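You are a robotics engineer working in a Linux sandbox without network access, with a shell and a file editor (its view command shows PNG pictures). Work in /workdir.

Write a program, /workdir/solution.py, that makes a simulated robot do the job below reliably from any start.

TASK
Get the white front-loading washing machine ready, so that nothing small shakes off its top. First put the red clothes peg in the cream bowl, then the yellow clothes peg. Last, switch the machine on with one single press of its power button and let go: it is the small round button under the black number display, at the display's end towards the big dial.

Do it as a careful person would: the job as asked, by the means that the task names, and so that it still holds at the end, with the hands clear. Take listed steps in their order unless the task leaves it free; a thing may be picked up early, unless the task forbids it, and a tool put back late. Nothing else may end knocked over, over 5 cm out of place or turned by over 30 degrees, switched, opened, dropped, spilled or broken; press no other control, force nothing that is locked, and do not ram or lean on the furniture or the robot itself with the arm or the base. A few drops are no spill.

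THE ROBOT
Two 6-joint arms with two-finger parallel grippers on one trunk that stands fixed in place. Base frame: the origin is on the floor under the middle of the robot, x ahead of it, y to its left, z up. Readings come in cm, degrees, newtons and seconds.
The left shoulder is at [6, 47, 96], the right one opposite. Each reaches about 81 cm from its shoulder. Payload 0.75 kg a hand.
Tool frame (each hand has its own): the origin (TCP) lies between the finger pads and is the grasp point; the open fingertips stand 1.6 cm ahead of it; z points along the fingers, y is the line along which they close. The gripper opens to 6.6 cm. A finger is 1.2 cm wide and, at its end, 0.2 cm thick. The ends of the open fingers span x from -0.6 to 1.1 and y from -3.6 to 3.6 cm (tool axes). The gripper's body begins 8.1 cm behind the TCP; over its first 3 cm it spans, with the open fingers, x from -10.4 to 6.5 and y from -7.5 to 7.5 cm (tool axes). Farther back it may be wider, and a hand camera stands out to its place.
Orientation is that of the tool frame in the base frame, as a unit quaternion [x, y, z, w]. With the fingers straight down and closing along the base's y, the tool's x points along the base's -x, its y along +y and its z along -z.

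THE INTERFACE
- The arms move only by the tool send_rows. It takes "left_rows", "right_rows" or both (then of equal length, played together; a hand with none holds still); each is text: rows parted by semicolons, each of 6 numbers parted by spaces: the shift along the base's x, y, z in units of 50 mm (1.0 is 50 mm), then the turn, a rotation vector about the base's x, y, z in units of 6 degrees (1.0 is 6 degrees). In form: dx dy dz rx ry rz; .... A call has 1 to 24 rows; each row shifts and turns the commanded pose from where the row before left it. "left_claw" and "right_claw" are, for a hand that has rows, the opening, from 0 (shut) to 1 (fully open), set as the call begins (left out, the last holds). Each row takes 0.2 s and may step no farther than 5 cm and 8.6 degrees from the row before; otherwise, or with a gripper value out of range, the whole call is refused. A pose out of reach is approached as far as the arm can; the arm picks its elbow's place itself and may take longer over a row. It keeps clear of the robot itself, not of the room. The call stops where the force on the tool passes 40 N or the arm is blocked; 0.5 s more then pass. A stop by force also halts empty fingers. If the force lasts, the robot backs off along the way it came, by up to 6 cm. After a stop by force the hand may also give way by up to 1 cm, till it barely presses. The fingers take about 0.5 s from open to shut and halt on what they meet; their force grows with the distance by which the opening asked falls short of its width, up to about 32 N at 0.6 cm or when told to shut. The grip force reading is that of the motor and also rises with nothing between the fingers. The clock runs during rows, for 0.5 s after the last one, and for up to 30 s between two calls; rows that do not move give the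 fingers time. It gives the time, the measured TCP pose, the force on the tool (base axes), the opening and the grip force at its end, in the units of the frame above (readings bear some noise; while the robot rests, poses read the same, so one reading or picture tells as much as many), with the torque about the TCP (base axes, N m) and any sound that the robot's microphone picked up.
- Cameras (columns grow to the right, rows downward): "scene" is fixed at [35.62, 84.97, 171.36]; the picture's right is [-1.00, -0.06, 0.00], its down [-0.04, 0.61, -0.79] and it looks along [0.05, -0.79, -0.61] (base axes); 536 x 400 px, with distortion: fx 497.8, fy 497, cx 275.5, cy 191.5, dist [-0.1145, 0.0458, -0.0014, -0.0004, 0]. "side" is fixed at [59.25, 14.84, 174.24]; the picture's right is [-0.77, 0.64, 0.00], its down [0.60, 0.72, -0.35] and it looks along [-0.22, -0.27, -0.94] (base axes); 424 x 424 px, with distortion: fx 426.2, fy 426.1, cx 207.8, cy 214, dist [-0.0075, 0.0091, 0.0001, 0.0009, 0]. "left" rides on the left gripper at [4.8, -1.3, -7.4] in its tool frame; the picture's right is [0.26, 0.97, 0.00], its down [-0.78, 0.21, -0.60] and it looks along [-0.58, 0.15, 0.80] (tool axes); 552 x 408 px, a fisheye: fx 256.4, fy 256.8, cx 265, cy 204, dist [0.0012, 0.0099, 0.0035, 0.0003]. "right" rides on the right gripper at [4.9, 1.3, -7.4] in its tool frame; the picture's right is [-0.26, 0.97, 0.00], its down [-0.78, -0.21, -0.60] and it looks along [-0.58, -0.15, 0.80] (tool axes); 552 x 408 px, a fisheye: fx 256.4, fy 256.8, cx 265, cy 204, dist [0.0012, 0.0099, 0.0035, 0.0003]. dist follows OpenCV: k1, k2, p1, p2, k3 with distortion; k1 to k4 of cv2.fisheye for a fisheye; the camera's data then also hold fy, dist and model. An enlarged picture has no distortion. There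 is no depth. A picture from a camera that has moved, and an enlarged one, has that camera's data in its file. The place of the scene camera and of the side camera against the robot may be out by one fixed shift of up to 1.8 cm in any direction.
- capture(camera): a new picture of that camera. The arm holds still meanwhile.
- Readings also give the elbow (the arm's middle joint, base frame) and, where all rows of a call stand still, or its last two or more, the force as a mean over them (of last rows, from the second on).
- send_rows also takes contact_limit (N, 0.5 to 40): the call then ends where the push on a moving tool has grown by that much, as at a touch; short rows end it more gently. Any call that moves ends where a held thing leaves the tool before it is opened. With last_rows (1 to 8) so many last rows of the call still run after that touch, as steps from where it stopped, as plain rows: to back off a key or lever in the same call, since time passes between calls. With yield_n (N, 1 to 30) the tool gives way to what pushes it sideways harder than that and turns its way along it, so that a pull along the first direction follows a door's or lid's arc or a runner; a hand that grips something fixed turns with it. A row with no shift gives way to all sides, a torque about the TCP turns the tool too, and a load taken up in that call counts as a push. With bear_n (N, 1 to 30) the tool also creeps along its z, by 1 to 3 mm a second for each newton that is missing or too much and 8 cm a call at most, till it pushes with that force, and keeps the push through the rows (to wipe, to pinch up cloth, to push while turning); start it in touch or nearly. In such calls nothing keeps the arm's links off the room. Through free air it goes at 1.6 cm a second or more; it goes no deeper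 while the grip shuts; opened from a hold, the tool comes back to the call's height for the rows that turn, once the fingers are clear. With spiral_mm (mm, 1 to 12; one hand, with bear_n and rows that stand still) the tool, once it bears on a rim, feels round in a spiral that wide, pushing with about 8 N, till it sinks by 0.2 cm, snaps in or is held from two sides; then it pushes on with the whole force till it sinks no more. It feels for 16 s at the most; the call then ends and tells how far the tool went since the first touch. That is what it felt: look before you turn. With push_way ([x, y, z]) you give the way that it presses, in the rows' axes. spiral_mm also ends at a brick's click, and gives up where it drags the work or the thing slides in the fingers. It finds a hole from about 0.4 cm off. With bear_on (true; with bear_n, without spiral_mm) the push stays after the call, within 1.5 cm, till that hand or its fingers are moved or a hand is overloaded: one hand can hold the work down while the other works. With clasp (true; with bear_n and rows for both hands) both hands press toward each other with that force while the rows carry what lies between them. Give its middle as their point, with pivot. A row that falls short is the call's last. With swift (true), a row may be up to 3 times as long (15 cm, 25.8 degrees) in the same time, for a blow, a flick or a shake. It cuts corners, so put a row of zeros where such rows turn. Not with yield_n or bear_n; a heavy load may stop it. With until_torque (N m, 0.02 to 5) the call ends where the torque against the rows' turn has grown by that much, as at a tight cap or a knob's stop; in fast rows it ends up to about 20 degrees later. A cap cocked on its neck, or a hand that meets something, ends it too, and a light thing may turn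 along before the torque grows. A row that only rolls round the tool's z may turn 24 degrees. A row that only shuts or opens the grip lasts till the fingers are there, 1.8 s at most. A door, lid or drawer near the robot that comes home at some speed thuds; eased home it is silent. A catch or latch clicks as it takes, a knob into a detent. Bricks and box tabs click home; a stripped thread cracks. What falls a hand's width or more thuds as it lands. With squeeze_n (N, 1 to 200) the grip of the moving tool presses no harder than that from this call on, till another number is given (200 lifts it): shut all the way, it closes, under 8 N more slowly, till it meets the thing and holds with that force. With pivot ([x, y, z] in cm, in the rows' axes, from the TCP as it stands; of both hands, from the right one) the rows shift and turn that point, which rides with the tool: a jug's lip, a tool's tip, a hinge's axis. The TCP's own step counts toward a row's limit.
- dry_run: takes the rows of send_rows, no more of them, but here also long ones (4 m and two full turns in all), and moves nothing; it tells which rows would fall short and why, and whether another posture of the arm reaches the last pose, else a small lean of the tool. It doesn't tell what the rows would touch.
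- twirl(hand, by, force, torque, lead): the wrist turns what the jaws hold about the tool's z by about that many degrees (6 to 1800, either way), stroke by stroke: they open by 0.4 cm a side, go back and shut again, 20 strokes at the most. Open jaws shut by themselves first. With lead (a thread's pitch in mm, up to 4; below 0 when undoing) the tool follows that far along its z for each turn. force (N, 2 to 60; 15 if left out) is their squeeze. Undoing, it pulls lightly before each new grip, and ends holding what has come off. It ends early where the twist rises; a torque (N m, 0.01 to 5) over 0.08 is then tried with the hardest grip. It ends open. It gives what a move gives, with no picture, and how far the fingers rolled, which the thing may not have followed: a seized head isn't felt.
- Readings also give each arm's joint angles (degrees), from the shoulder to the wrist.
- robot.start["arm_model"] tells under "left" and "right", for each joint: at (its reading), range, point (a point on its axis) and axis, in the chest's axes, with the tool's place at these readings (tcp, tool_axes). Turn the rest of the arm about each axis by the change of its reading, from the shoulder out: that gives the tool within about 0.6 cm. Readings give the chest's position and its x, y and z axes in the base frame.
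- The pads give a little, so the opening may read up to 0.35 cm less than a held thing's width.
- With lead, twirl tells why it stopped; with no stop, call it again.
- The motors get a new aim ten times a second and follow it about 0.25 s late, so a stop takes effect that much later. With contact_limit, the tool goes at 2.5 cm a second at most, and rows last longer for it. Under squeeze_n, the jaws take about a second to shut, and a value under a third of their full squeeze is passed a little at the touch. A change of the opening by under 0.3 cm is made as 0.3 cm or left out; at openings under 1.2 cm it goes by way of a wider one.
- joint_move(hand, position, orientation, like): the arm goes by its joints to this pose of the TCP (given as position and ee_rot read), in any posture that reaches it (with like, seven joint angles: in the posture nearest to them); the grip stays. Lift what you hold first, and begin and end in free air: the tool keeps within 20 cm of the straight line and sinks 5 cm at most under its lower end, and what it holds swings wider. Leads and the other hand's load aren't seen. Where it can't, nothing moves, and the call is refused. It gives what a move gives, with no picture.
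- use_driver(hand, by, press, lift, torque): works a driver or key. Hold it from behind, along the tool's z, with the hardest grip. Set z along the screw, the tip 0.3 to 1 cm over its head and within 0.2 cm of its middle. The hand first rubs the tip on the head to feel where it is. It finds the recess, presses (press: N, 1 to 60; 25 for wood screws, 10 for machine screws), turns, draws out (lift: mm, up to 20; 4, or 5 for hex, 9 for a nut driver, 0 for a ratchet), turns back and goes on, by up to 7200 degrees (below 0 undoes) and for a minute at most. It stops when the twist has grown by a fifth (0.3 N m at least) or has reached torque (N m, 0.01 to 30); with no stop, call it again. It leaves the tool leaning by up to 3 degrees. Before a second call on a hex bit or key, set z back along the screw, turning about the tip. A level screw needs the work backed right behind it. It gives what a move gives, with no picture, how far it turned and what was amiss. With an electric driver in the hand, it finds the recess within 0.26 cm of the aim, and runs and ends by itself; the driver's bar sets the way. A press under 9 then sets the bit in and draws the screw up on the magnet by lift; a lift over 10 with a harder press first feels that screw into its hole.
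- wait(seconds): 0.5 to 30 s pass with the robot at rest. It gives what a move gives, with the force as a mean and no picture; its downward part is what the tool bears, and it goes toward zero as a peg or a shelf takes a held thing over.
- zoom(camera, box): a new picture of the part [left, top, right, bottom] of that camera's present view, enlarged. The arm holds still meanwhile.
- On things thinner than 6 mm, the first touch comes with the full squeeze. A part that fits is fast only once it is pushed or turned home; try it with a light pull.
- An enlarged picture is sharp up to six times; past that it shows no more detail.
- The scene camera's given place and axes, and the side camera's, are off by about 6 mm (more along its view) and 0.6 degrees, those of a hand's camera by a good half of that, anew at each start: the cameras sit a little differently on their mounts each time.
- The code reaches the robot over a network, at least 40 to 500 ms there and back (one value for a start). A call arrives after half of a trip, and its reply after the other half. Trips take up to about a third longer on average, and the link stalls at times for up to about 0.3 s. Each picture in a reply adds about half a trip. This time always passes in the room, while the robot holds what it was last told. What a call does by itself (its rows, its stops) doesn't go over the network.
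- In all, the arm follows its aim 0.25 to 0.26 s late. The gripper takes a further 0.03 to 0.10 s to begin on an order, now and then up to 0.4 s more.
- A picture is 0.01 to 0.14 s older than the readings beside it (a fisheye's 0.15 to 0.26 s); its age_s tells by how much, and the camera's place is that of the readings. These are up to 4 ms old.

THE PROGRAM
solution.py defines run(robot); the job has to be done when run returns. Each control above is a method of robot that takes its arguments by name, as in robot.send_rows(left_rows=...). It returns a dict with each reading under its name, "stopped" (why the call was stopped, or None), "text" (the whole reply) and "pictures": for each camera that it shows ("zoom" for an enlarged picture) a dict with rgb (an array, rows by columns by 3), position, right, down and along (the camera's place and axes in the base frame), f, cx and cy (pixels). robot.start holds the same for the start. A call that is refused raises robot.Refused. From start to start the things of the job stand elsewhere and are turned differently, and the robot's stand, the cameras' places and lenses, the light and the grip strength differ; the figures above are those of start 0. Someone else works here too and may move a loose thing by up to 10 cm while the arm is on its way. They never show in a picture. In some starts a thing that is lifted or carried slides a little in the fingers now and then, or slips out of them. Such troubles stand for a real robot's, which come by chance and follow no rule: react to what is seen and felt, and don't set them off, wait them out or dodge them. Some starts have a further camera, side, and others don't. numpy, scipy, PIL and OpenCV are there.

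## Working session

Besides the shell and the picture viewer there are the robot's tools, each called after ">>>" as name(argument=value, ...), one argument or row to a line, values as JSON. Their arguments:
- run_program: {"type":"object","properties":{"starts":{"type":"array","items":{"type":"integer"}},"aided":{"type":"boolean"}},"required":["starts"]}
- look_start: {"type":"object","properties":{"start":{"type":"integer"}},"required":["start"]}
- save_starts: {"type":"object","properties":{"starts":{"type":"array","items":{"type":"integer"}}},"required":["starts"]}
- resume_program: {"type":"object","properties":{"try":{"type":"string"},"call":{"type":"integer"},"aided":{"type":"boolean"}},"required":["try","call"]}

Start 0 reads:
time: 0.0
left_position: [27.75, 8.53, 109.87]
left_ee_rot: [0.0, 1.0, 0.006, -0.003]
left_force: [-0.4, 0.0, 0.1]
left_torque: [0.03, 0.02, 0.02]
left_finger_gap: 6.61
left_gripper_force: 0.1
left_joint angles: [60.5, 19.0, 0.0, 56.7, 0.0, 105.1, 60.5]
left_elbow: [13.6, 33.6, 122.4]
right_position: [29.69, -19.34, 112.8]
right_ee_rot: [-0.001, 1.0, -0.003, -0.003]
right_force: [0.2, 1.0, -0.2]
right_torque: [-0.04, -0.01, 0.02]
right_finger_gap: 6.61
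right_gripper_force: 0.1
right_joint angles: [49.4, 2.8, 0.0, 73.5, 0.1, 104.1, 49.3]
right_elbow: [10.81, -41.4, 125.7]
chest position: [-0.01, -0.0, 95.99]
chest axes: [[1.0, 0.0, 0.0], [0.0, 1.0, 0.0], [0.0, 0.0, 1.0]]
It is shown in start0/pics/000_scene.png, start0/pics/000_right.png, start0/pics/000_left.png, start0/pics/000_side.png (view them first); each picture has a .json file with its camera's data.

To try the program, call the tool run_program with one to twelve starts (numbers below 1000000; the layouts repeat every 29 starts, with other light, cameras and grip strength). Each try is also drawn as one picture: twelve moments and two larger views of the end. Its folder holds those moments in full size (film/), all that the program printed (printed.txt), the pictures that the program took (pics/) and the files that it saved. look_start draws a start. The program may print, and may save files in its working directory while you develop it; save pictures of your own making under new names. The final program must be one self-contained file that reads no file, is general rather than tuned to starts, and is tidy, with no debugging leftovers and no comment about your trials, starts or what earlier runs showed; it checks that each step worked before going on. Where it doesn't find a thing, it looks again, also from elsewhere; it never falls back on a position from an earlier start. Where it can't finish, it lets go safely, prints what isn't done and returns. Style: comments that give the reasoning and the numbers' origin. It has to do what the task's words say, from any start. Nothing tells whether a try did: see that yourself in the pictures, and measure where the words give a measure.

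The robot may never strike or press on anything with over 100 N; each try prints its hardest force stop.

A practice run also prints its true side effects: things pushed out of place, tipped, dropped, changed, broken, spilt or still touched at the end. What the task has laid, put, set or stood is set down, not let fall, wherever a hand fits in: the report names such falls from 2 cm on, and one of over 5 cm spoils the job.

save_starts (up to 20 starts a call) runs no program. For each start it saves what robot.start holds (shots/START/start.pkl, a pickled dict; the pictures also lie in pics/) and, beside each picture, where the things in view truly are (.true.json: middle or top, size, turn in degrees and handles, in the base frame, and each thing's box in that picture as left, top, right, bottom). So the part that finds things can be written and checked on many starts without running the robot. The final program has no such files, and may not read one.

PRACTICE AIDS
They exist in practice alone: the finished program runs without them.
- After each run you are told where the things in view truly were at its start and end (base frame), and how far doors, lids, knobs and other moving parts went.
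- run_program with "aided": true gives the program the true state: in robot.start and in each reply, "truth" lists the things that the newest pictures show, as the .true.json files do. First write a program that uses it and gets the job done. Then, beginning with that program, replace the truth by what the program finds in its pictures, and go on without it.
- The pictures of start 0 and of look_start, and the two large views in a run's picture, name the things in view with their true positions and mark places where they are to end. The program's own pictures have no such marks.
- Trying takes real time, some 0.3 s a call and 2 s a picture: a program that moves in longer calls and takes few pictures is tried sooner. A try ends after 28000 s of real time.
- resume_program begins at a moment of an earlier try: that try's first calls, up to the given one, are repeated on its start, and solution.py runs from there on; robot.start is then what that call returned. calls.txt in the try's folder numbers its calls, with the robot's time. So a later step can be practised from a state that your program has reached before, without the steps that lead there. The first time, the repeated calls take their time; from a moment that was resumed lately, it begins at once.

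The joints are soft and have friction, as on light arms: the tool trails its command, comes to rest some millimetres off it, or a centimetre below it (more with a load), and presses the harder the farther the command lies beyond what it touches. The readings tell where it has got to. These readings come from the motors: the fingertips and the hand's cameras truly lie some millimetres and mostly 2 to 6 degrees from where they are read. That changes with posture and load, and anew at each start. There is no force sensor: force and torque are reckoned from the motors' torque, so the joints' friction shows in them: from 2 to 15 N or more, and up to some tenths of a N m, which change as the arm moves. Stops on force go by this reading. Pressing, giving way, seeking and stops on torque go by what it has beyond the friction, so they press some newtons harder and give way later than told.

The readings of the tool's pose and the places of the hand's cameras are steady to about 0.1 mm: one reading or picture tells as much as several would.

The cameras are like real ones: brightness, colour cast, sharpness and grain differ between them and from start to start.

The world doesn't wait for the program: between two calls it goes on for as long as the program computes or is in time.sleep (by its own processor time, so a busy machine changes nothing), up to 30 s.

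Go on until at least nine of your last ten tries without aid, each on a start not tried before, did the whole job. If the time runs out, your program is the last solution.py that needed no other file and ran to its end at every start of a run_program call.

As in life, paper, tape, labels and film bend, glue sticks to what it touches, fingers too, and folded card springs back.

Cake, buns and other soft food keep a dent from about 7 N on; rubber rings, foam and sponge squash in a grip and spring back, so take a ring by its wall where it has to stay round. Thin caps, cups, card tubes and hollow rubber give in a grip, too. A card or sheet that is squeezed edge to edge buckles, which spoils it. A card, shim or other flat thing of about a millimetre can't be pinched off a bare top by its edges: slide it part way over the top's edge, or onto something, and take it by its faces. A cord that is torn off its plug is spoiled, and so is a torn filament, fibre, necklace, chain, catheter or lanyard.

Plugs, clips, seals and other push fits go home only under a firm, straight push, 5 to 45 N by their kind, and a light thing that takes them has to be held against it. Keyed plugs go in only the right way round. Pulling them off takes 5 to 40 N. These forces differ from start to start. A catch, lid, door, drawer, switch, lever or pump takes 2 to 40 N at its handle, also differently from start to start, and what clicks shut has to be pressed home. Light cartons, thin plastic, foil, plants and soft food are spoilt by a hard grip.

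```bash
cd /workdir; ls -laR . | head -50; cat start0/pics/*.json; nproc; free -g; python3 -c "import cv2, scipy, numpy; print(cv2.__version__, scipy.__version__, numpy.__version__)"; pip list 2>/dev/null
```

```text
.:
total 16
drwxr-xr-x  4 agent agent 4096 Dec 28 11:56 .
drwxr-xr-x 22 root  root  4096 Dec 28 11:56 ..
drwxr-xr-x  2 agent agent 4096 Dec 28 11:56 pics
drwxr-xr-x  3 agent agent 4096 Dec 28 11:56 start0

./pics:
total 8
drwxr-xr-x 2 agent agent 4096 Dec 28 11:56 .
drwxr-xr-x 4 agent agent 4096 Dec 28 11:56 ..

./start0:
total 12
drwxr-xr-x 3 agent agent 4096 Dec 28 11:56 .
drwxr-xr-x 4 agent agent 4096 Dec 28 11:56 ..
drwxr-xr-x 2 agent agent 4096 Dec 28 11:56 pics

./start0/pics:
total 1180
drwxr-xr-x 2 agent agent   4096 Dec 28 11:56 .
drwxr-xr-x 3 agent agent   4096 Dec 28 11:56 ..
-rw-r--r-- 1 agent agent    268 Jan  1  1970 000_left.json
-rw-r--r-- 1 agent agent 289079 Jan  1  1970 000_left.png
-rw-r--r-- 1 agent agent    274 Jan  1  1970 000_right.json
-rw-r--r-- 1 agent agent 296875 Jan  1  1970 000_right.png
-rw-r--r-- 1 agent agent    276 Jan  1  1970 000_scene.json
-rw-r--r-- 1 agent agent 329923 Jan  1  1970 000_scene.png
-rw-r--r-- 1 agent agent    273 Jan  1  1970 000_side.json
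-rw-r--r-- 1 agent agent 259641 Jan  1  1970 000_side.png
{"position": [22.93, 7.12, 117.23], "right": [-0.2554, 0.9668, 0.0139], "down": [0.78, 0.1975, 0.5939], "along": [0.5714, 0.1625, -0.8045], "f": 256.4, "cx": 265.0, "cy": 204.0, "fy": 256.8, "dist": [0.0012, 0.0099, 0.0035, 0.0003], "model": "fisheye", "age_s": 0.166}{"position": [24.86, -17.95, 120.21], "right": [0.2553, 0.9668, -0.0052], "down": [0.7796, -0.2027, 0.5926], "along": [0.5718, -0.1554, -0.8055], "f": 256.4, "cx": 265.0, "cy": 204.0, "fy": 256.8, "dist": [0.0012, 0.0099, 0.0035, 0.0003], "model": "fisheye", "age_s": 0.205}{"position": [35.62, 84.97, 171.36], "right": [-0.9982, -0.0603, 0.0], "down": [-0.037, 0.6116, -0.7903], "along": [0.0477, -0.7889, -0.6127], "f": 497.8, "cx": 275.5, "cy": 191.5, "fy": 497.0, "dist": [-0.1145, 0.0458, -0.0014, -0.0004, 0], "model": "radial", "age_s": 0.042}{"position": [59.25, 14.84, 174.24], "right": [-0.7697, 0.6384, 0.0], "down": [0.5988, 0.7218, -0.347], "along": [-0.2215, -0.2671, -0.9379], "f": 426.2, "cx": 207.8, "cy": 214.0, "fy": 426.1, "dist": [-0.0075, 0.0091, 0.0001, 0.0009, 0], "model": "radial", "age_s": 0.101}2
               total        used        free      shared  buff/cache   available
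Mem:               3           0           3           0           0           3
Swap:              0           0           0
4.12.0 1.16.1 2.3.5
```

View /workdir/start0/pics/000_scene.png

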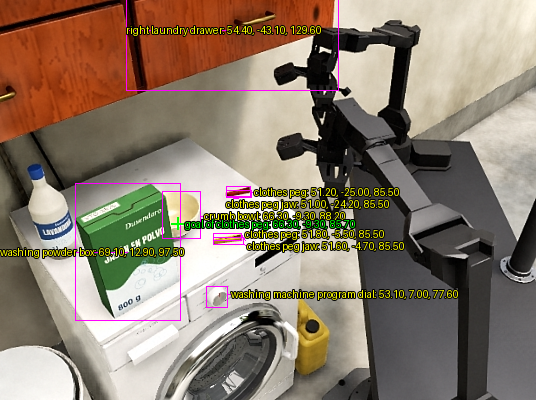

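View /workdir/start0/pics/000_right.png

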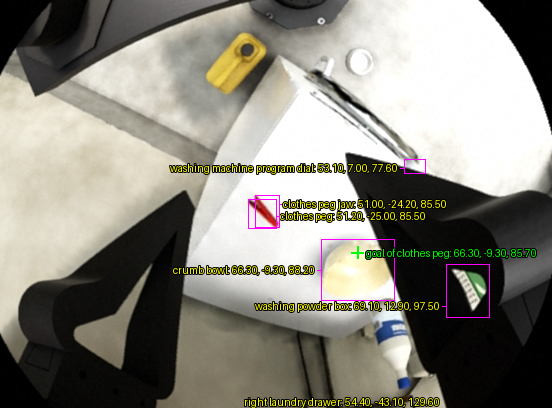

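View /workdir/start0/pics/000_left.png

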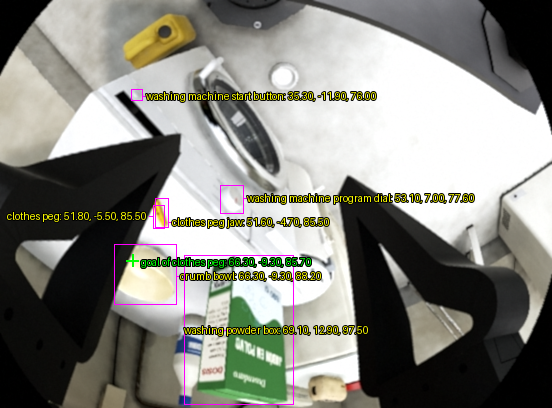

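View /workdir/start0/pics/000_side.png

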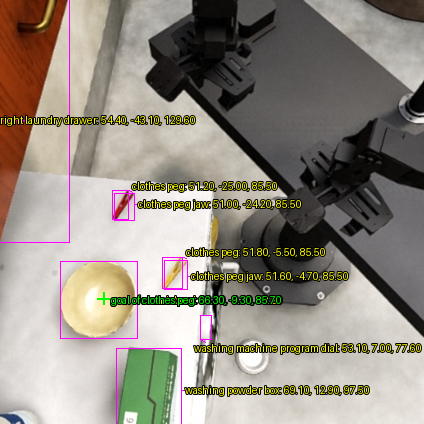

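>>> save_starts(
  starts=[0,1,2,3,4,5,6,7,8,9,10,11,12,13,14,15,16,17,18,19],
)

```text
shots/0: start.pkl, pics/000_scene.true.json, pics/000_right.true.json, pics/000_left.true.json, pics/000_side.true.json
shots/1: start.pkl, pics/000_scene.true.json, pics/000_right.true.json, pics/000_left.true.json, pics/000_side.true.json
shots/2: start.pkl, pics/000_scene.true.json, pics/000_right.true.json, pics/000_left.true.json, pics/000_side.true.json
shots/3: start.pkl, pics/000_scene.true.json, pics/000_right.true.json, pics/000_left.true.json, pics/000_side.true.json
shots/4: start.pkl, pics/000_scene.true.json, pics/000_right.true.json, pics/000_left.true.json, pics/000_side.true.json
shots/5: start.pkl, pics/000_scene.true.json, pics/000_right.true.json, pics/000_left.true.json, pics/000_side.true.json
shots/6: start.pkl, pics/000_scene.true.json, pics/000_right.true.json, pics/000_left.true.json, pics/000_side.true.json
shots/7: start.pkl, pics/000_scene.true.json, pics/000_right.true.json, pics/000_left.true.json, pics/000_side.true.json
shots/8: start.pkl, pics/000_scene.true.json, pics/000_right.true.json, pics/000_left.true.json, pics/000_side.true.json
shots/9: start.pkl, pics/000_scene.true.json, pics/000_right.true.json, pics/000_left.true.json, pics/000_side.true.json
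shots/10: start.pkl, pics/000_scene.true.json, pics/000_right.true.json, pics/000_left.true.json, pics/000_side.true.json
shots/11: start.pkl, pics/000_scene.true.json, pics/000_right.true.json, pics/000_left.true.json, pics/000_side.true.json
shots/12: start.pkl, pics/000_scene.true.json, pics/000_right.true.json, pics/000_left.true.json, pics/000_side.true.json
shots/13: start.pkl, pics/000_scene.true.json, pics/000_right.true.json, pics/000_left.true.json, pics/000_side.true.json
shots/14: start.pkl, pics/000_scene.true.json, pics/000_right.true.json, pics/000_left.true.json, pics/000_side.true.json
shots/15: start.pkl, pics/000_scene.true.json, pics/000_right.true.json, pics/000_left.true.json, pics/000_side.true.json
shots/16: start.pkl, pics/000_scene.true.json, pics/000_right.true.json, pics/000_left.true.json, pics/000_side.true.json
shots/17: start.pkl, pics/000_scene.true.json, pics/000_right.true.json, pics/000_left.true.json, pics/000_side.true.json
shots/18: start.pkl, pics/000_scene.true.json, pics/000_right.true.json, pics/000_left.true.json, pics/000_side.true.json
shots/19: start.pkl, pics/000_scene.true.json, pics/000_right.true.json, pics/000_left.true.json, pics/000_side.true.json
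```

```bash
cd /workdir; ls -R shots | head -40; cat shots/0/pics/*scene*.true.json
```

```text
shots:
0
1
10
11
12
13
14
15
16
17
18
19
2
3
4
5
6
7
8
9

shots/0:
pics
start.pkl

shots/0/pics:
000_left.json
000_left.png
000_left.true.json
000_right.json
000_right.png
000_right.true.json
000_scene.json
000_scene.png
000_scene.true.json
000_side.json
000_side.png
000_side.true.json

{"time_s": 0.0, "things": [{"name": "clothes peg", "centre": [51.2, -25.0, 85.5], "size": [7.2, 0.8, 1.0], "yaw": 23.0, "tilt": 4, "foot_top_z": [85.0, 86.1], "box": [226, 186, 250, 196]}, {"name": "crumb bowl", "centre": [66.3, -9.3, 88.2], "size": [14.8, 14.1, 6.3], "yaw": 51.0, "tilt": 0, "foot_top_z": [85.0, 91.3], "box": [162, 191, 200, 238]}, {"name": "clothes peg", "centre": [51.8, -5.5, 85.5], "size": [7.2, 0.8, 1.0], "yaw": 17.0, "tilt": 4, "foot_top_z": [85.0, 86.1], "box": [213, 233, 241, 240]}, {"name": "clothes peg jaw", "centre": [51.0, -24.2, 85.5], "handles": [[48.2, -25.1, 85.5]], "moves": "turns", "axis": [0.03, -0.06, 1.0], "pivot": [51.4, -24.5, 85.5], "now": -0.0, "shut_open": [0.0, 14.0], "box": [226, 190, 251, 197]}, {"name": "clothes peg jaw", "centre": [51.6, -4.7, 85.5], "handles": [[48.7, -5.3, 85.5]], "moves": "turns", "axis": [0.02, -0.06, 1.0], "pivot": [52.0, -5.0, 85.5], "now": -0.0, "shut_open": [0.0, 14.0], "box": [213, 237, 243, 244]}, {"name": "washing machine start button", "centre": [35.3, -11.9, 76.0], "handles": [[35.1, -11.8, 76.0]], "moves": "slides", "axis": [0.71, -0.71, 0.0], "now": -0.0, "shut_open": [0.0, 0.2]}, {"name": "right laundry drawer", "centre": [54.4, -43.1, 129.6], "handles": [[45.1, -33.8, 131.5]], "moves": "slides", "axis": [-0.71, 0.71, 0.0], "now": 0.0, "shut_open": [0.0, 21.8], "box": [126, -25, 338, 90]}, {"name": "washing machine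 program dial", "centre": [53.1, 7.0, 77.6], "handles": [[52.9, 7.2, 77.6]], "moves": "turns", "axis": [0.71, -0.71, 0.0], "pivot": [53.8, 6.3, 77.6], "now": 0.0, "shut_open": [0.0, 315.0], "box": [206, 286, 227, 307]}, {"name": "washing powder box", "centre": [69.1, 12.9, 97.5], "size": [17.0, 6.0, 25.0], "yaw": -135.0, "tilt": 0, "foot_top_z": [85.0, 110.0], "box": [75, 183, 180, 320]}]}
```

>>> save_starts(
  starts=[20,21,22,23,24,25,26,27,28,29,30,31,32,33,34,35,36,37,38,39],
)

```text
shots/20: start.pkl, pics/000_scene.true.json, pics/000_right.true.json, pics/000_left.true.json, pics/000_side.true.json
shots/21: start.pkl, pics/000_scene.true.json, pics/000_right.true.json, pics/000_left.true.json, pics/000_side.true.json
shots/22: start.pkl, pics/000_scene.true.json, pics/000_right.true.json, pics/000_left.true.json, pics/000_side.true.json
shots/23: start.pkl, pics/000_scene.true.json, pics/000_right.true.json, pics/000_left.true.json, pics/000_side.true.json
shots/24: start.pkl, pics/000_scene.true.json, pics/000_right.true.json, pics/000_left.true.json, pics/000_side.true.json
shots/25: start.pkl, pics/000_scene.true.json, pics/000_right.true.json, pics/000_left.true.json, pics/000_side.true.json
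shots/26: start.pkl, pics/000_scene.true.json, pics/000_right.true.json, pics/000_left.true.json, pics/000_side.true.json
shots/27: start.pkl, pics/000_scene.true.json, pics/000_right.true.json, pics/000_left.true.json, pics/000_side.true.json
shots/28: start.pkl, pics/000_scene.true.json, pics/000_right.true.json, pics/000_left.true.json, pics/000_side.true.json
shots/29: start.pkl, pics/000_scene.true.json, pics/000_right.true.json, pics/000_left.true.json, pics/000_side.true.json
shots/30: start.pkl, pics/000_scene.true.json, pics/000_right.true.json, pics/000_left.true.json, pics/000_side.true.json
shots/31: start.pkl, pics/000_scene.true.json, pics/000_right.true.json, pics/000_left.true.json, pics/000_side.true.json
shots/32: start.pkl, pics/000_scene.true.json, pics/000_right.true.json, pics/000_left.true.json, pics/000_side.true.json
shots/33: start.pkl, pics/000_scene.true.json, pics/000_right.true.json, pics/000_left.true.json, pics/000_side.true.json
shots/34: start.pkl, pics/000_scene.true.json, pics/000_right.true.json, pics/000_left.true.json, pics/000_side.true.json
shots/35: start.pkl, pics/000_scene.true.json, pics/000_right.true.json, pics/000_left.true.json, pics/000_side.true.json
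shots/36: start.pkl, pics/000_scene.true.json, pics/000_right.true.json, pics/000_left.true.json, pics/000_side.true.json
shots/37: start.pkl, pics/000_scene.true.json, pics/000_right.true.json, pics/000_left.true.json, pics/000_side.true.json
shots/38: start.pkl, pics/000_scene.true.json, pics/000_right.true.json, pics/000_left.true.json, pics/000_side.true.json
shots/39: start.pkl, pics/000_scene.true.json, pics/000_right.true.json, pics/000_left.true.json, pics/000_side.true.json
```

```bash
cd /workdir; cat > summ.py <<'E'
import json,glob,pickle,sys
import numpy as np
for s in range(40):
    d=pickle.load(open(f'shots/{s}/start.pkl','rb'))
    if s==0:
        for k,v in d.items():
            if k!='pictures': print(k,v)
        print({k:(v if k!='rgb' else v.shape) for k,v in d['pictures']['scene'].items()})
    th={}
    for f in glob.glob(f'shots/{s}/pics/*.true.json'):
        for t in json.load(open(f))['things']:
            th[(t['name'],tuple(t['centre']))]=t
    print('==',s,list(d['pictures']), 'L',d['left_position'],'R',d['right_position'],'chest',d['chest position'],'scene',d['pictures']['scene']['position'])
    for k,t in sorted(th.items()):
        if 'jaw' in k[0]: continue
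        print('    ',k,t.get('size',''),t.get('yaw',t.get('axis')))
E
python3 summ.py | head -150
```

```text
stopped None
text time: 0.0
left_position: [27.75, 8.53, 109.87]
left_ee_rot: [0.0, 1.0, 0.006, -0.003]
left_force: [-0.4, 0.0, 0.1]
left_torque: [0.03, 0.02, 0.02]
left_finger_gap: 6.61
left_gripper_force: 0.1
left_joint angles: [60.5, 19.0, 0.0, 56.7, 0.0, 105.1, 60.5]
left_elbow: [13.6, 33.6, 122.4]
right_position: [29.69, -19.34, 112.8]
right_ee_rot: [-0.001, 1.0, -0.003, -0.003]
right_force: [0.2, 1.0, -0.2]
right_torque: [-0.04, -0.01, 0.02]
right_finger_gap: 6.61
right_gripper_force: 0.1
right_joint angles: [49.4, 2.8, 0.0, 73.5, 0.1, 104.1, 49.3]
right_elbow: [10.81, -41.4, 125.7]
chest position: [-0.01, -0.0, 95.99]
chest axes: [[1.0, 0.0, 0.0], [0.0, 1.0, 0.0], [0.0, 0.0, 1.0]]
time 0.0
left_position [27.75, 8.53, 109.87]
left_ee_rot [0.0, 1.0, 0.006, -0.003]
left_force [-0.4, 0.0, 0.1]
left_torque [0.03, 0.02, 0.02]
left_finger_gap 6.61
left_gripper_force 0.1
left_joint angles [60.5, 19.0, 0.0, 56.7, 0.0, 105.1, 60.5]
left_elbow [13.6, 33.6, 122.4]
right_position [29.69, -19.34, 112.8]
right_ee_rot [-0.001, 1.0, -0.003, -0.003]
right_force [0.2, 1.0, -0.2]
right_torque [-0.04, -0.01, 0.02]
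right_finger_gap 6.61
right_gripper_force 0.1
right_joint angles [49.4, 2.8, 0.0, 73.5, 0.1, 104.1, 49.3]
right_elbow [10.81, -41.4, 125.7]
chest position [-0.01, -0.0, 95.99]
chest axes [[1.0, 0.0, 0.0], [0.0, 1.0, 0.0], [0.0, 0.0, 1.0]]
arm_model {'left': {'at': [60.52, 19.0, 0.0, 56.69, 0.01, 105.09, 60.46], 'range': [[-175.0, 175.0], [-104.0, 70.0], [0.0, 0.0], [2.0, 178.0], [-175.0, 175.0], [-105.0, 126.0], [-175.0, 175.0]], 'point': [[6.0, 47.0, -4.81], [6.0, 47.0, 0.0], [6.0, 47.0, 0.0], [13.58, 33.6, 26.43], [23.11, 16.73, 31.37], [27.88, 8.29, 33.85], [27.81, 8.42, 23.37]], 'axis': [[0.0, 0.0, -1.0], [0.8705, 0.4921, 0.0], [0.0, 0.0, 0.0], [0.8705, 0.4921, 0.0], [-0.4769, 0.8435, -0.2472], [0.8705, 0.4921, -0.0001], [0.0068, -0.0118, 0.9999]], 'slides': [False, False, False, False, False, False, False], 'tcp': [27.75, 8.53, 13.87], 'tool_axes': [[-1.0, 0.0003, 0.006], [0.0003, 0.9999, 0.0118], [-0.006, 0.0118, -0.9999]]}, 'right': {'at': [49.35, 2.8, 0.0, 73.51, 0.09, 104.14, 49.25], 'range': [[-175.0, 175.0], [-104.0, 70.0], [0.0, 0.0], [2.0, 178.0], [-175.0, 175.0], [-105.0, 126.0], [-175.0, 175.0]], 'point': [[6.0, -47.0, -4.8], [6.0, -47.0, 0.0], [6.0, -47.0, 0.0], [10.83, -41.38, 29.67], [23.49, -26.63, 34.41], [29.81, -19.26, 36.78], [29.75, -19.31, 26.3]], 'axis': [[0.0, 0.0, 1.0], [-0.7587, 0.6514, 0.0], [0.0, 0.0, 0.0], [-0.7587, 0.6514, 0.0], [0.6329, 0.7371, 0.2368], [-0.759, 0.6511, 0.0015], [-0.0062, -0.0048, -1.0]], 'slides': [False, False, False, False, False, False, False], 'tcp': [29.7, -19.36, 16.8], 'tool_axes': [[-1.0, -0.0013, 0.0054], [-0.0013, 1.0, -0.0048], [-0.0054, -0.0048, -1.0]]}}
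{'position': array([ 35.62,  84.97, 171.36]), 'right': array([-0.9982, -0.0603,  0.    ]), 'down': array([-0.037 ,  0.6116, -0.7903]), 'along': array([ 0.0477, -0.7889, -0.6127]), 'f': 497.8, 'cx': 275.5, 'cy': 191.5, 'fy': 497.0, 'dist': array([-0.1145,  0.0458, -0.0014, -0.0004,  0.    ]), 'model': 'radial', 'age_s': 0.042, 'rgb': (400, 536, 3)}
== 0 ['scene', 'right', 'left', 'side'] L [27.75, 8.53, 109.87] R [29.69, -19.34, 112.8] chest [-0.01, -0.0, 95.99] scene [ 35.62  84.97 171.36]
     ('clothes peg', (51.2, -25.0, 85.5)) [7.2, 0.8, 1.0] 23.0
     ('clothes peg', (51.8, -5.5, 85.5)) [7.2, 0.8, 1.0] 17.0
     ('crumb bowl', (66.3, -9.3, 88.2)) [14.8, 14.1, 6.3] 51.0
     ('right laundry drawer', (54.4, -43.1, 129.6))  [-0.71, 0.71, 0.0]
     ('washing machine program dial', (53.1, 7.0, 77.6))  [0.71, -0.71, 0.0]
     ('washing machine start button', (35.3, -11.9, 76.0))  [0.71, -0.71, 0.0]
     ('washing powder box', (69.1, 12.9, 97.5)) [17.0, 6.0, 25.0] -135.0
== 1 ['scene', 'right', 'left', 'side'] L [28.87, 3.26, 109.82] R [33.22, -25.47, 110.05] chest [0.01, 0.04, 95.99] scene [ 82.09  45.17 154.7 ]
     ('clothes peg', (58.6, -29.4, 85.5)) [7.2, 0.8, 1.0] 135.0
     ('clothes peg', (66.5, -16.8, 85.5)) [7.2, 0.8, 1.0] 42.0
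     ('crumb bowl', (79.6, -29.3, 88.2)) [14.8, 14.1, 6.3] -51.0
     ('right laundry drawer', (54.4, -43.1, 129.6))  [-0.71, 0.71, 0.0]
     ('washing machine power button', (42.7, -4.5, 76.0))  [0.71, -0.71, 0.0]
     ('washing machine program dial', (53.1, 7.0, 77.6))  [0.71, -0.71, 0.0]
     ('washing machine start button', (35.3, -11.9, 76.0))  [0.71, -0.71, 0.0]
== 2 ['scene', 'right', 'left', 'side'] L [28.43, 6.06, 109.74] R [31.29, -16.59, 109.95] chest [0.01, 0.01, 95.98] scene [ 41.48  63.86 147.09]
     ('clothes peg', (52.8, -27.8, 85.5)) [7.2, 0.8, 1.0] -47.0
     ('clothes peg', (61.6, -6.1, 85.5)) [7.2, 0.8, 1.0] -150.0
     ('crumb bowl', (72.1, -15.0, 88.2)) [14.8, 14.1, 6.3] -68.0
     ('right laundry drawer', (50.8, -39.5, 129.6))  [-0.71, 0.71, 0.0]
     ('washing machine power button', (39.2, -1.0, 76.0))  [0.71, -0.71, 0.0]
     ('washing machine program dial', (49.5, 10.6, 77.6))  [0.71, -0.71, 0.0]
     ('washing machine start button', (31.7, -8.4, 76.0))  [0.71, -0.71, 0.0]
== 3 ['scene', 'right', 'left', 'side'] L [28.34, 6.24, 109.9] R [30.67, -17.75, 109.93] chest [0.0, -0.02, 95.98] scene [ 77.21  83.16 175.01]
     ('clothes peg', (51.6, -24.2, 85.5)) [7.2, 0.8, 1.0] 2.0
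     ('clothes peg', (57.8, -8.6, 85.5)) [7.2, 0.8, 1.0] 152.0
     ('crumb bowl', (75.2, -21.9, 88.2)) [14.8, 14.1, 6.3] -13.0
     ('right laundry drawer', (50.8, -39.5, 129.6))  [-0.71, 0.71, 0.0]
     ('washing machine power button', (39.2, -1.0, 76.0))  [0.71, -0.71, 0.0]
     ('washing machine program dial', (49.5, 10.6, 77.6))  [0.71, -0.71, 0.0]
     ('washing machine start button', (31.7, -8.4, 76.0))  [0.71, -0.71, 0.0]
== 4 ['scene', 'right', 'left', 'side'] L [28.26, 6.57, 109.9] R [30.96, -17.17, 113.04] chest [-0.01, -0.0, 96.0] scene [ 23.18  63.68 142.53]
     ('clothes peg', (50.9, -22.6, 85.5)) [7.2, 0.8, 1.0] 38.0
     ('clothes peg', (56.0, -2.5, 85.5)) [7.2, 0.8, 1.0] 50.0
     ('crumb bowl', (62.9, -10.5, 88.2)) [14.8, 14.1, 6.3] 139.0
     ('right laundry drawer', (47.3, -43.0, 129.6))  [-0.71, 0.71, 0.0]
     ('washing machine power button', (35.6, -4.5, 76.0))  [0.71, -0.71, 0.0]
     ('washing machine program dial', (46.0, 7.0, 77.6))  [0.71, -0.71, 0.0]
     ('washing machine start button', (28.2, -11.9, 76.0))  [0.71, -0.71, 0.0]
     ('washing powder box', (68.9, 12.4, 97.5)) [17.0, 6.0, 25.0] -135.0
== 5 ['scene', 'right', 'left', 'side'] L [27.91, 8.17, 109.89] R [29.93, -18.96, 110.0] chest [-0.0, -0.0, 96.01] scene [ 43.81  68.98 187.9 ]
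     ('clothes peg', (52.1, -29.0, 85.5)) [7.2, 0.8, 1.0] -136.0
     ('clothes peg', (66.8, -9.4, 85.5)) [7.2, 0.8, 1.0] -164.0
     ('crumb bowl', (72.5, -21.2, 88.2)) [14.8, 14.1, 6.3] -128.0
     ('right laundry drawer', (54.4, -43.1, 129.6))  [-0.71, 0.71, 0.0]
     ('washing machine program dial', (53.1, 7.0, 77.6))  [0.71, -0.71, 0.0]
     ('washing machine start button', (35.3, -11.9, 76.0))  [0.71, -0.71, 0.0]
== 6 ['scene', 'right', 'left', 'side'] L [27.27, 10.02, 109.95] R [26.58, -11.58, 109.93] chest [0.0, 0.0, 95.99] scene [ 66.44  50.21 156.38]
     ('clothes peg', (45.9, -10.8, 85.5)) [7.2, 0.8, 1.0] -125.0
     ('clothes peg', (46.9, 1.2, 85.5)) [7.2, 0.8, 1.0] 8.0
     ('crumb bowl', (64.7, -4.5, 88.2)) [14.8, 14.1, 6.3] -118.0
     ('right laundry drawer', (50.8, -39.5, 129.6))  [-0.71, 0.71, 0.0]
     ('washing machine power button', (39.2, -1.0, 76.0))  [0.71, -0.71, 0.0]
     ('washing machine program dial', (49.5, 10.6, 77.6))  [0.71, -0.71, 0.0]
     ('washing machine start button', (31.7, -8.4, 76.0))  [0.71, -0.71, 0.0]
     ('washing powder box', (64.5, 17.5, 97.5)) [17.0, 6.0, 25.0] -135.0
== 7 ['scene', 'right', 'left', 'side'] L [28.68, 4.48, 109.82] R [28.48, -21.05, 115.43] chest [0.01, 0.0, 95.99] scene [ 70.07  30.76 166.36]
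     ('clothes peg', (52.3, -28.8, 85.5)) [7.2, 0.8, 1.0] -57.0
     ('clothes peg', (56.4, -15.9, 85.5)) [7.2, 0.8, 1.0] -124.0
     ('crumb bowl', (66.7, -22.7, 88.2)) [14.8, 14.1, 6.3] 44.0
     ('right laundry drawer', (50.8, -39.5, 129.6))  [-0.71, 0.71, 0.0]
     ('washing machine power button', (39.2, -1.0, 76.0))  [0.71, -0.71, 0.0]
     ('washing machine program dial', (49.5, 10.6, 77.6))  [0.71, -0.71, 0.0]
     ('washing machine start button', (31.7, -8.4, 76.0))  [0.71, -0.71, 0.0]
== 8 ['scene', 'right', 'left', 'side'] L [28.8, 3.83, 109.86] R [31.88, -27.1, 113.11] chest [0.0, 0.01, 96.0] scene [ 73.14  36.17 160.8 ]
     ('clothes peg', (51.6, -24.9, 85.5)) [7.2, 0.8, 1.0] -131.0
     ('clothes peg', (52.8, -8.2, 85.5)) [7.2, 0.8, 1.0] 140.0
     ('crumb bowl', (68.5, -12.9, 88.2)) [14.8, 14.1, 6.3] 124.0
     ('right laundry drawer', (50.8, -46.6, 129.6))  [-0.71, 0.71, 0.0]
     ('washing machine power button', (39.2, -8.0, 76.0))  [0.71, -0.71, 0.0]
     ('washing machine program dial', (49.5, 3.5, 77.6))  [0.71, -0.71, 0.0]
     ('washing machine start button', (31.7, -15.5, 76.0))  [0.71, -0.71, 0.0]
== 9 ['scene', 'right', 'left', 'side'] L [28.55, 5.36, 109.84] R [18.05, -81.0, 109.44] chest [0.01, 0.0, 96.0] scene [-28.09 -64.04 176.08]
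     ('clothes peg', (55.8, -25.5, 85.5)) [7.2, 0.8, 1.0] 20.0
     ('clothes peg', (59.7, -3.8, 85.5)) [7.2, 0.8, 1.0] 52.0
     ('crumb bowl', (70.1, -13.4, 88.2)) [14.8, 14.1, 6.3] -35.0
     ('washing machine power button', (39.2, -8.0, 76.0))  [0.71, -0.71, 0.0]
     ('washing machine program dial', (49.5, 3.5, 77.6))  [0.71, -0.71, 0.0]
     ('washing machine start button', (31.7, -15.5, 76.0))  [0.71, -0.71, 0.0]
== 10 ['scene', 'right', 'left', 'side'] L [27.59, 9.03, 109.9] R [30.19, -18.56, 110.0] chest [0.0, -0.0, 96.01] scene [ 39.17  57.89 157.45]
     ('clothes peg', (52.7, -20.9, 85.5)) [7.2, 0.8, 1.0] 131.0
     ('clothes peg', (56.5, -7.5, 85.5)) [7.2, 0.8, 1.0] -74.0
     ('crumb bowl', (72.2, -16.5, 88.2)) [14.8, 14.1, 6.3] 73.0
     ('right laundry drawer', (50.8, -39.5, 129.6))  [-0.71, 0.71, 0.0]
     ('washing machine power button', (39.2, -1.0, 76.0))  [0.71, -0.71, 0.0]
     ('washing machine program dial', (49.5, 10.6, 77.6))  [0.71, -0.71, 0.0]
     ('washing machine start button', (31.7, -8.4, 76.0))  [0.71, -0.71, 0.0]
== 11 ['scene', 'right', 'left', 'side'] L [26.96, 10.81, 109.92] R [31.1, -16.96, 113.32] chest [0.0, -0.0, 95.99] scene [ 67.47  44.73 158.03]
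     ('clothes peg', (50.1, 3.6, 85.5)) [7.2, 0.8, 1.0] -58.0
     ('clothes peg', (54.5, -21.0, 85.5)) [7.2, 0.8, 1.0] -59.0
     ('crumb bowl', (62.1, -4.2, 88.2)) [14.8, 14.1, 6.3] 151.0
     ('right laundry drawer', (50.8, -39.5, 129.6))  [-0.71, 0.71, 0.0]
     ('washing machine power button', (39.2, -1.0, 76.0))  [0.71, -0.71, 0.0]
     ('washing machine program dial', (49.5, 10.6, 77.6))  [0.71, -0.71, 0.0]
     ('washing machine start button', (31.7, -8.4, 76.0))  [0.71, -0.71, 0.0]
     ('washing powder box', (64.2, 17.8, 97.5)) [17.0, 6.0, 25.0] -135.0
== 12 ['scene', 'right', 'left', 'side'] L [27.36, 9.67, 109.84] R [30.28, -18.35, 109.97] chest [0.01, -0.01, 95.99] scene [ 68.08  41.26 162.65]
     ('clothes peg', (52.0, -28.2, 85.5)) [7.2, 0.8, 1.0] 149.0
     ('clothes peg', (61.2, 3.6, 85.5)) [7.2, 0.8, 1.0] 57.0
     ('crumb bowl', (71.0, -15.6, 88.2)) [14.8, 14.1, 6.3] 125.0
     ('right laundry drawer', (50.8, -39.5, 129.6))  [-0.71, 0.71, 0.0]
     ('washing machine power button', (39.2, -1.0, 76.0))  [0.71, -0.71, 0.0]
     ('washing machine program dial', (49.5, 10.6, 77.6))  [0.71, -0.71, 0.0]
     ('washing machine start button', (31.7, -8.4, 76.0))  [0.71, -0.71, 0.0]
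== 13 ['scene', 'right', 'left', 'side'] L [28.13, 7.28, 109.83] R [30.17, -18.58, 110.0] chest [0.01, 0.0, 96.02] scene [ 62.7   61.87 194.42]
     ('clothes peg', (50.0, -20.1, 85.5)) [7.2, 0.8, 1.0] 38.0
     ('clothes peg', (60.3, -2.1, 85.5)) [7.2, 0.8, 1.0] 42.0
     ('crumb bowl', (68.9, -15.6, 88.2)) [14.8, 14.1, 6.3] 153.0Traceback (most recent call last):
  File "/workdir/summ.py", line 16, in <module>
    print('    ',k,t.get('size',''),t.get('yaw',t.get('axis')))
    ~~~~~^^^^^^^^^^^^^^^^^^^^^^^^^^^^^^^^^^^^^^^^^^^^^^^^^^^^^^
BrokenPipeError: [Errno 32] Broken pipe
```

```bash
cd /workdir; cat > summ.py <<'E'
import json,glob,pickle,sys
import numpy as np
from PIL import Image, ImageDraw
for s in range(40):
    d=pickle.load(open(f'shots/{s}/start.pkl','rb'))
    th={}
    for f in glob.glob(f'shots/{s}/pics/*.true.json'):
        for t in json.load(open(f))['things']:
            th[(t['name'],tuple(t['centre']))]=t
    o=f"{s} {len(d['pictures'])} L{np.round(d['left_position']).astype(int)} R{np.round(d['right_position']).astype(int)} sc{np.round(d['pictures']['scene']['position']).astype(int)}"
    for k,t in sorted(th.items()):
        if 'jaw' in k[0] or 'drawer' in k[0] or 'start b' in k[0] or 'power b' in k[0]: continue
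        o+=f" {k[0].split()[-1]}({k[1][0]},{k[1][1]},{t.get('yaw','')})"
    print(o)
for cam in ['scene','side','left','right']:
  for part in range(3):
    W,H=536,408
    im=Image.new('RGB',(W*4,H*3))
    for i in range(12):
        s=part*12+i
        d=pickle.load(open(f'shots/{s}/start.pkl','rb'))
        if cam in d['pictures']:
            p=Image.fromarray(d['pictures'][cam]['rgb']); ImageDraw.Draw(p).text((5,5),str(s),fill=(255,0,255))
            im.paste(p,((i%4)*W,(i//4)*H))
    im.save(f'/tmp/m_{cam}_{part}.png')
E
python3 summ.py
```

```text
0 4 L[ 28   9 110] R[ 30 -19 113] sc[ 36  85 171] peg(51.2,-25.0,23.0) peg(51.8,-5.5,17.0) bowl(66.3,-9.3,51.0) dial(53.1,7.0,) box(69.1,12.9,-135.0)
1 4 L[ 29   3 110] R[ 33 -25 110] sc[ 82  45 155] peg(58.6,-29.4,135.0) peg(66.5,-16.8,42.0) bowl(79.6,-29.3,-51.0) dial(53.1,7.0,)
2 4 L[ 28   6 110] R[ 31 -17 110] sc[ 41  64 147] peg(52.8,-27.8,-47.0) peg(61.6,-6.1,-150.0) bowl(72.1,-15.0,-68.0) dial(49.5,10.6,)
3 4 L[ 28   6 110] R[ 31 -18 110] sc[ 77  83 175] peg(51.6,-24.2,2.0) peg(57.8,-8.6,152.0) bowl(75.2,-21.9,-13.0) dial(49.5,10.6,)
4 4 L[ 28   7 110] R[ 31 -17 113] sc[ 23  64 143] peg(50.9,-22.6,38.0) peg(56.0,-2.5,50.0) bowl(62.9,-10.5,139.0) dial(46.0,7.0,) box(68.9,12.4,-135.0)
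5 4 L[ 28   8 110] R[ 30 -19 110] sc[ 44  69 188] peg(52.1,-29.0,-136.0) peg(66.8,-9.4,-164.0) bowl(72.5,-21.2,-128.0) dial(53.1,7.0,)
6 4 L[ 27  10 110] R[ 27 -12 110] sc[ 66  50 156] peg(45.9,-10.8,-125.0) peg(46.9,1.2,8.0) bowl(64.7,-4.5,-118.0) dial(49.5,10.6,) box(64.5,17.5,-135.0)
7 4 L[ 29   4 110] R[ 28 -21 115] sc[ 70  31 166] peg(52.3,-28.8,-57.0) peg(56.4,-15.9,-124.0) bowl(66.7,-22.7,44.0) dial(49.5,10.6,)
8 4 L[ 29   4 110] R[ 32 -27 113] sc[ 73  36 161] peg(51.6,-24.9,-131.0) peg(52.8,-8.2,140.0) bowl(68.5,-12.9,124.0) dial(49.5,3.5,)
9 4 L[ 29   5 110] R[ 18 -81 109] sc[-28 -64 176] peg(55.8,-25.5,20.0) peg(59.7,-3.8,52.0) bowl(70.1,-13.4,-35.0) dial(49.5,3.5,)
10 4 L[ 28   9 110] R[ 30 -19 110] sc[ 39  58 157] peg(52.7,-20.9,131.0) peg(56.5,-7.5,-74.0) bowl(72.2,-16.5,73.0) dial(49.5,10.6,)
11 4 L[ 27  11 110] R[ 31 -17 113] sc[ 67  45 158] peg(50.1,3.6,-58.0) peg(54.5,-21.0,-59.0) bowl(62.1,-4.2,151.0) dial(49.5,10.6,) box(64.2,17.8,-135.0)
12 4 L[ 27  10 110] R[ 30 -18 110] sc[ 68  41 163] peg(52.0,-28.2,149.0) peg(61.2,3.6,57.0) bowl(71.0,-15.6,125.0) dial(49.5,10.6,)
13 4 L[ 28   7 110] R[ 30 -19 110] sc[ 63  62 194] peg(50.0,-20.1,38.0) peg(60.3,-2.1,42.0) bowl(68.9,-15.6,153.0) dial(49.5,10.6,)
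14 4 L[ 40  47 112] R[ 29 -20 113] sc[107 127 191] peg(47.3,-26.6,102.0) peg(49.5,-20.6,-62.0) bowl(72.8,-22.1,-58.0)
15 4 L[ 29   5 110] R[ 26 -13 113] sc[ 93  81 171] peg(55.8,-24.4,-127.0) peg(60.9,-8.2,160.0) bowl(74.1,-16.5,72.0) dial(49.5,10.6,)
16 4 L[ 28   7 110] R[ 30 -19 110] sc[ 63  47 158] peg(46.6,-26.8,93.0) peg(61.2,-7.6,42.0) bowl(69.1,-21.6,138.0) dial(49.5,10.6,)
17 4 L[ 28   9 110] R[ 31 -17 112] sc[ 84  52 156] peg(53.5,-16.8,-107.0) peg(57.7,-8.8,76.0) bowl(75.0,-17.6,-83.0) dial(49.5,10.6,)
18 4 L[ 40  47 109] R[ 32 -27 110] sc[ 51 110 165] peg(56.1,-26.3,-77.0) peg(62.1,-16.8,145.0) bowl(76.7,-26.9,-23.0)
19 4 L[ 27  10 110] R[ 31 -18 110] sc[ 58  46 156] peg(45.0,-22.9,47.0) peg(57.3,4.5,-121.0) bowl(62.3,-8.3,130.0) dial(53.1,7.0,) box(67.5,14.6,-135.0)
20 4 L[ 27  10 110] R[ 30 -18 113] sc[ 66  48 159] peg(52.1,-21.2,-98.0) peg(59.6,2.8,-139.0) bowl(67.4,-8.8,22.0) dial(49.5,10.6,)
21 4 L[ 28   8 110] R[ 31 -18 110] sc[ 46  47 160] peg(52.1,-28.0,106.0) peg(58.5,-3.4,6.0) bowl(64.0,-15.9,27.0) dial(49.5,10.6,) box(65.3,8.7,-135.0)
22 4 L[ 27  11 113] R[ 31 -17 110] sc[ 75  70 189] peg(53.0,-17.4,41.0) peg(58.6,2.4,-26.0) bowl(69.7,-9.1,-70.0) dial(49.5,10.6,)
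23 4 L[ 28   8 110] R[ 34 -24 110] sc[ 51  40 170] peg(48.8,-26.8,166.0) peg(58.6,-10.2,39.0) bowl(73.3,-25.3,-100.0) dial(49.5,10.6,)
24 4 L[ 28   7 110] R[ 28 -22 116] sc[ 89  39 154] peg(52.9,-27.0,13.0) peg(60.7,-10.9,-1.0) bowl(76.0,-20.0,-155.0) dial(53.1,7.0,)
25 4 L[ 31  16 110] R[ 28  -7 110] sc[ 51  47 161] peg(46.9,-10.2,46.0) peg(52.3,8.0,169.0) bowl(64.0,-2.8,-16.0) dial(53.1,14.1,) box(67.6,21.5,-135.0)
26 4 L[ 29   6 110] R[ 31 -17 110] sc[ 64  48 160] peg(47.5,-24.0,150.0) peg(59.2,-4.1,176.0) bowl(72.1,-22.1,-111.0) dial(49.5,10.6,)
27 4 L[ 29   3 110] R[ 31 -28 114] sc[-20 -38 145] peg(48.1,-29.4,15.0) peg(52.2,-14.9,-175.0) bowl(67.7,-19.6,103.0) dial(49.5,3.5,) box(67.2,3.5,-135.0)
28 4 L[ 27  11 110] R[ 30 -19 110] sc[ 34  57 148] peg(39.2,-16.7,62.0) peg(43.0,-6.0,-150.0) bowl(56.8,-9.1,-57.0) dial(49.5,10.6,) box(64.0,18.0,-135.0)
29 4 L[ 28   9 110] R[ 31 -16 110] sc[ 77  24 164] peg(51.2,-25.0,23.0) peg(51.8,-5.5,17.0) bowl(66.3,-9.3,51.0) dial(53.1,7.0,) box(69.1,12.9,-135.0)
30 4 L[ 40  47 112] R[ 30 -19 113] sc[ 74  57 171] peg(58.6,-29.4,135.0) peg(66.5,-16.7,42.0) bowl(79.6,-29.3,-51.0)
31 4 L[ 27  10 110] R[ 29 -20 110] sc[ 73  42 162] peg(52.8,-27.8,-47.0) peg(61.6,-6.1,-150.0) bowl(72.1,-15.0,-68.0) dial(49.5,10.6,)
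32 4 L[ 28   8 110] R[ 34 -24 110] sc[ 54  42 171] peg(51.6,-24.2,2.0) peg(57.8,-8.6,152.0) bowl(75.2,-21.9,-13.0) dial(49.5,10.6,)
33 4 L[ 27   9 110] R[ 30 -18 110] sc[ 38  64 144] peg(50.8,-22.6,38.0) peg(56.0,-2.5,50.0) bowl(62.9,-10.5,139.0) dial(46.0,7.0,) box(68.9,12.4,-135.0)
34 4 L[ 28   6 110] R[ 29 -20 110] sc[ 48  48 160] peg(52.1,-29.0,-136.0) peg(66.8,-9.4,-164.0) bowl(72.5,-21.2,-128.0) dial(53.1,7.0,)
35 4 L[ 27  11 110] R[ 26 -14 114] sc[ 23  69 137] peg(45.9,-10.8,-125.0) peg(46.9,1.2,8.0) bowl(64.7,-4.4,-118.0) dial(49.5,10.6,) box(64.5,17.5,-135.0)
36 4 L[ 29   5 110] R[ 34 -24 110] sc[ 71  47 153] peg(52.3,-28.8,-57.0) peg(56.4,-15.9,-124.0) bowl(66.7,-22.7,44.0) dial(49.5,10.6,)
37 4 L[ 29   4 110] R[ 31 -18 110] sc[ 27  62 143] peg(51.6,-24.9,-131.0) peg(52.8,-8.2,140.0) bowl(68.5,-12.9,124.0) dial(49.5,3.5,)
38 4 L[ 28   8 110] R[ 18 -81 108] sc[-25 -59 181] peg(55.8,-25.5,20.0) peg(59.7,-3.8,52.0) bowl(70.1,-13.4,-35.0) dial(49.5,3.5,)
39 4 L[ 28   9 110] R[ 20 -81 109] sc[-55 -85 193] peg(52.7,-20.9,131.0) peg(56.5,-7.5,-74.0) bowl(72.2,-16.5,73.0) dial(49.5,10.6,)
```

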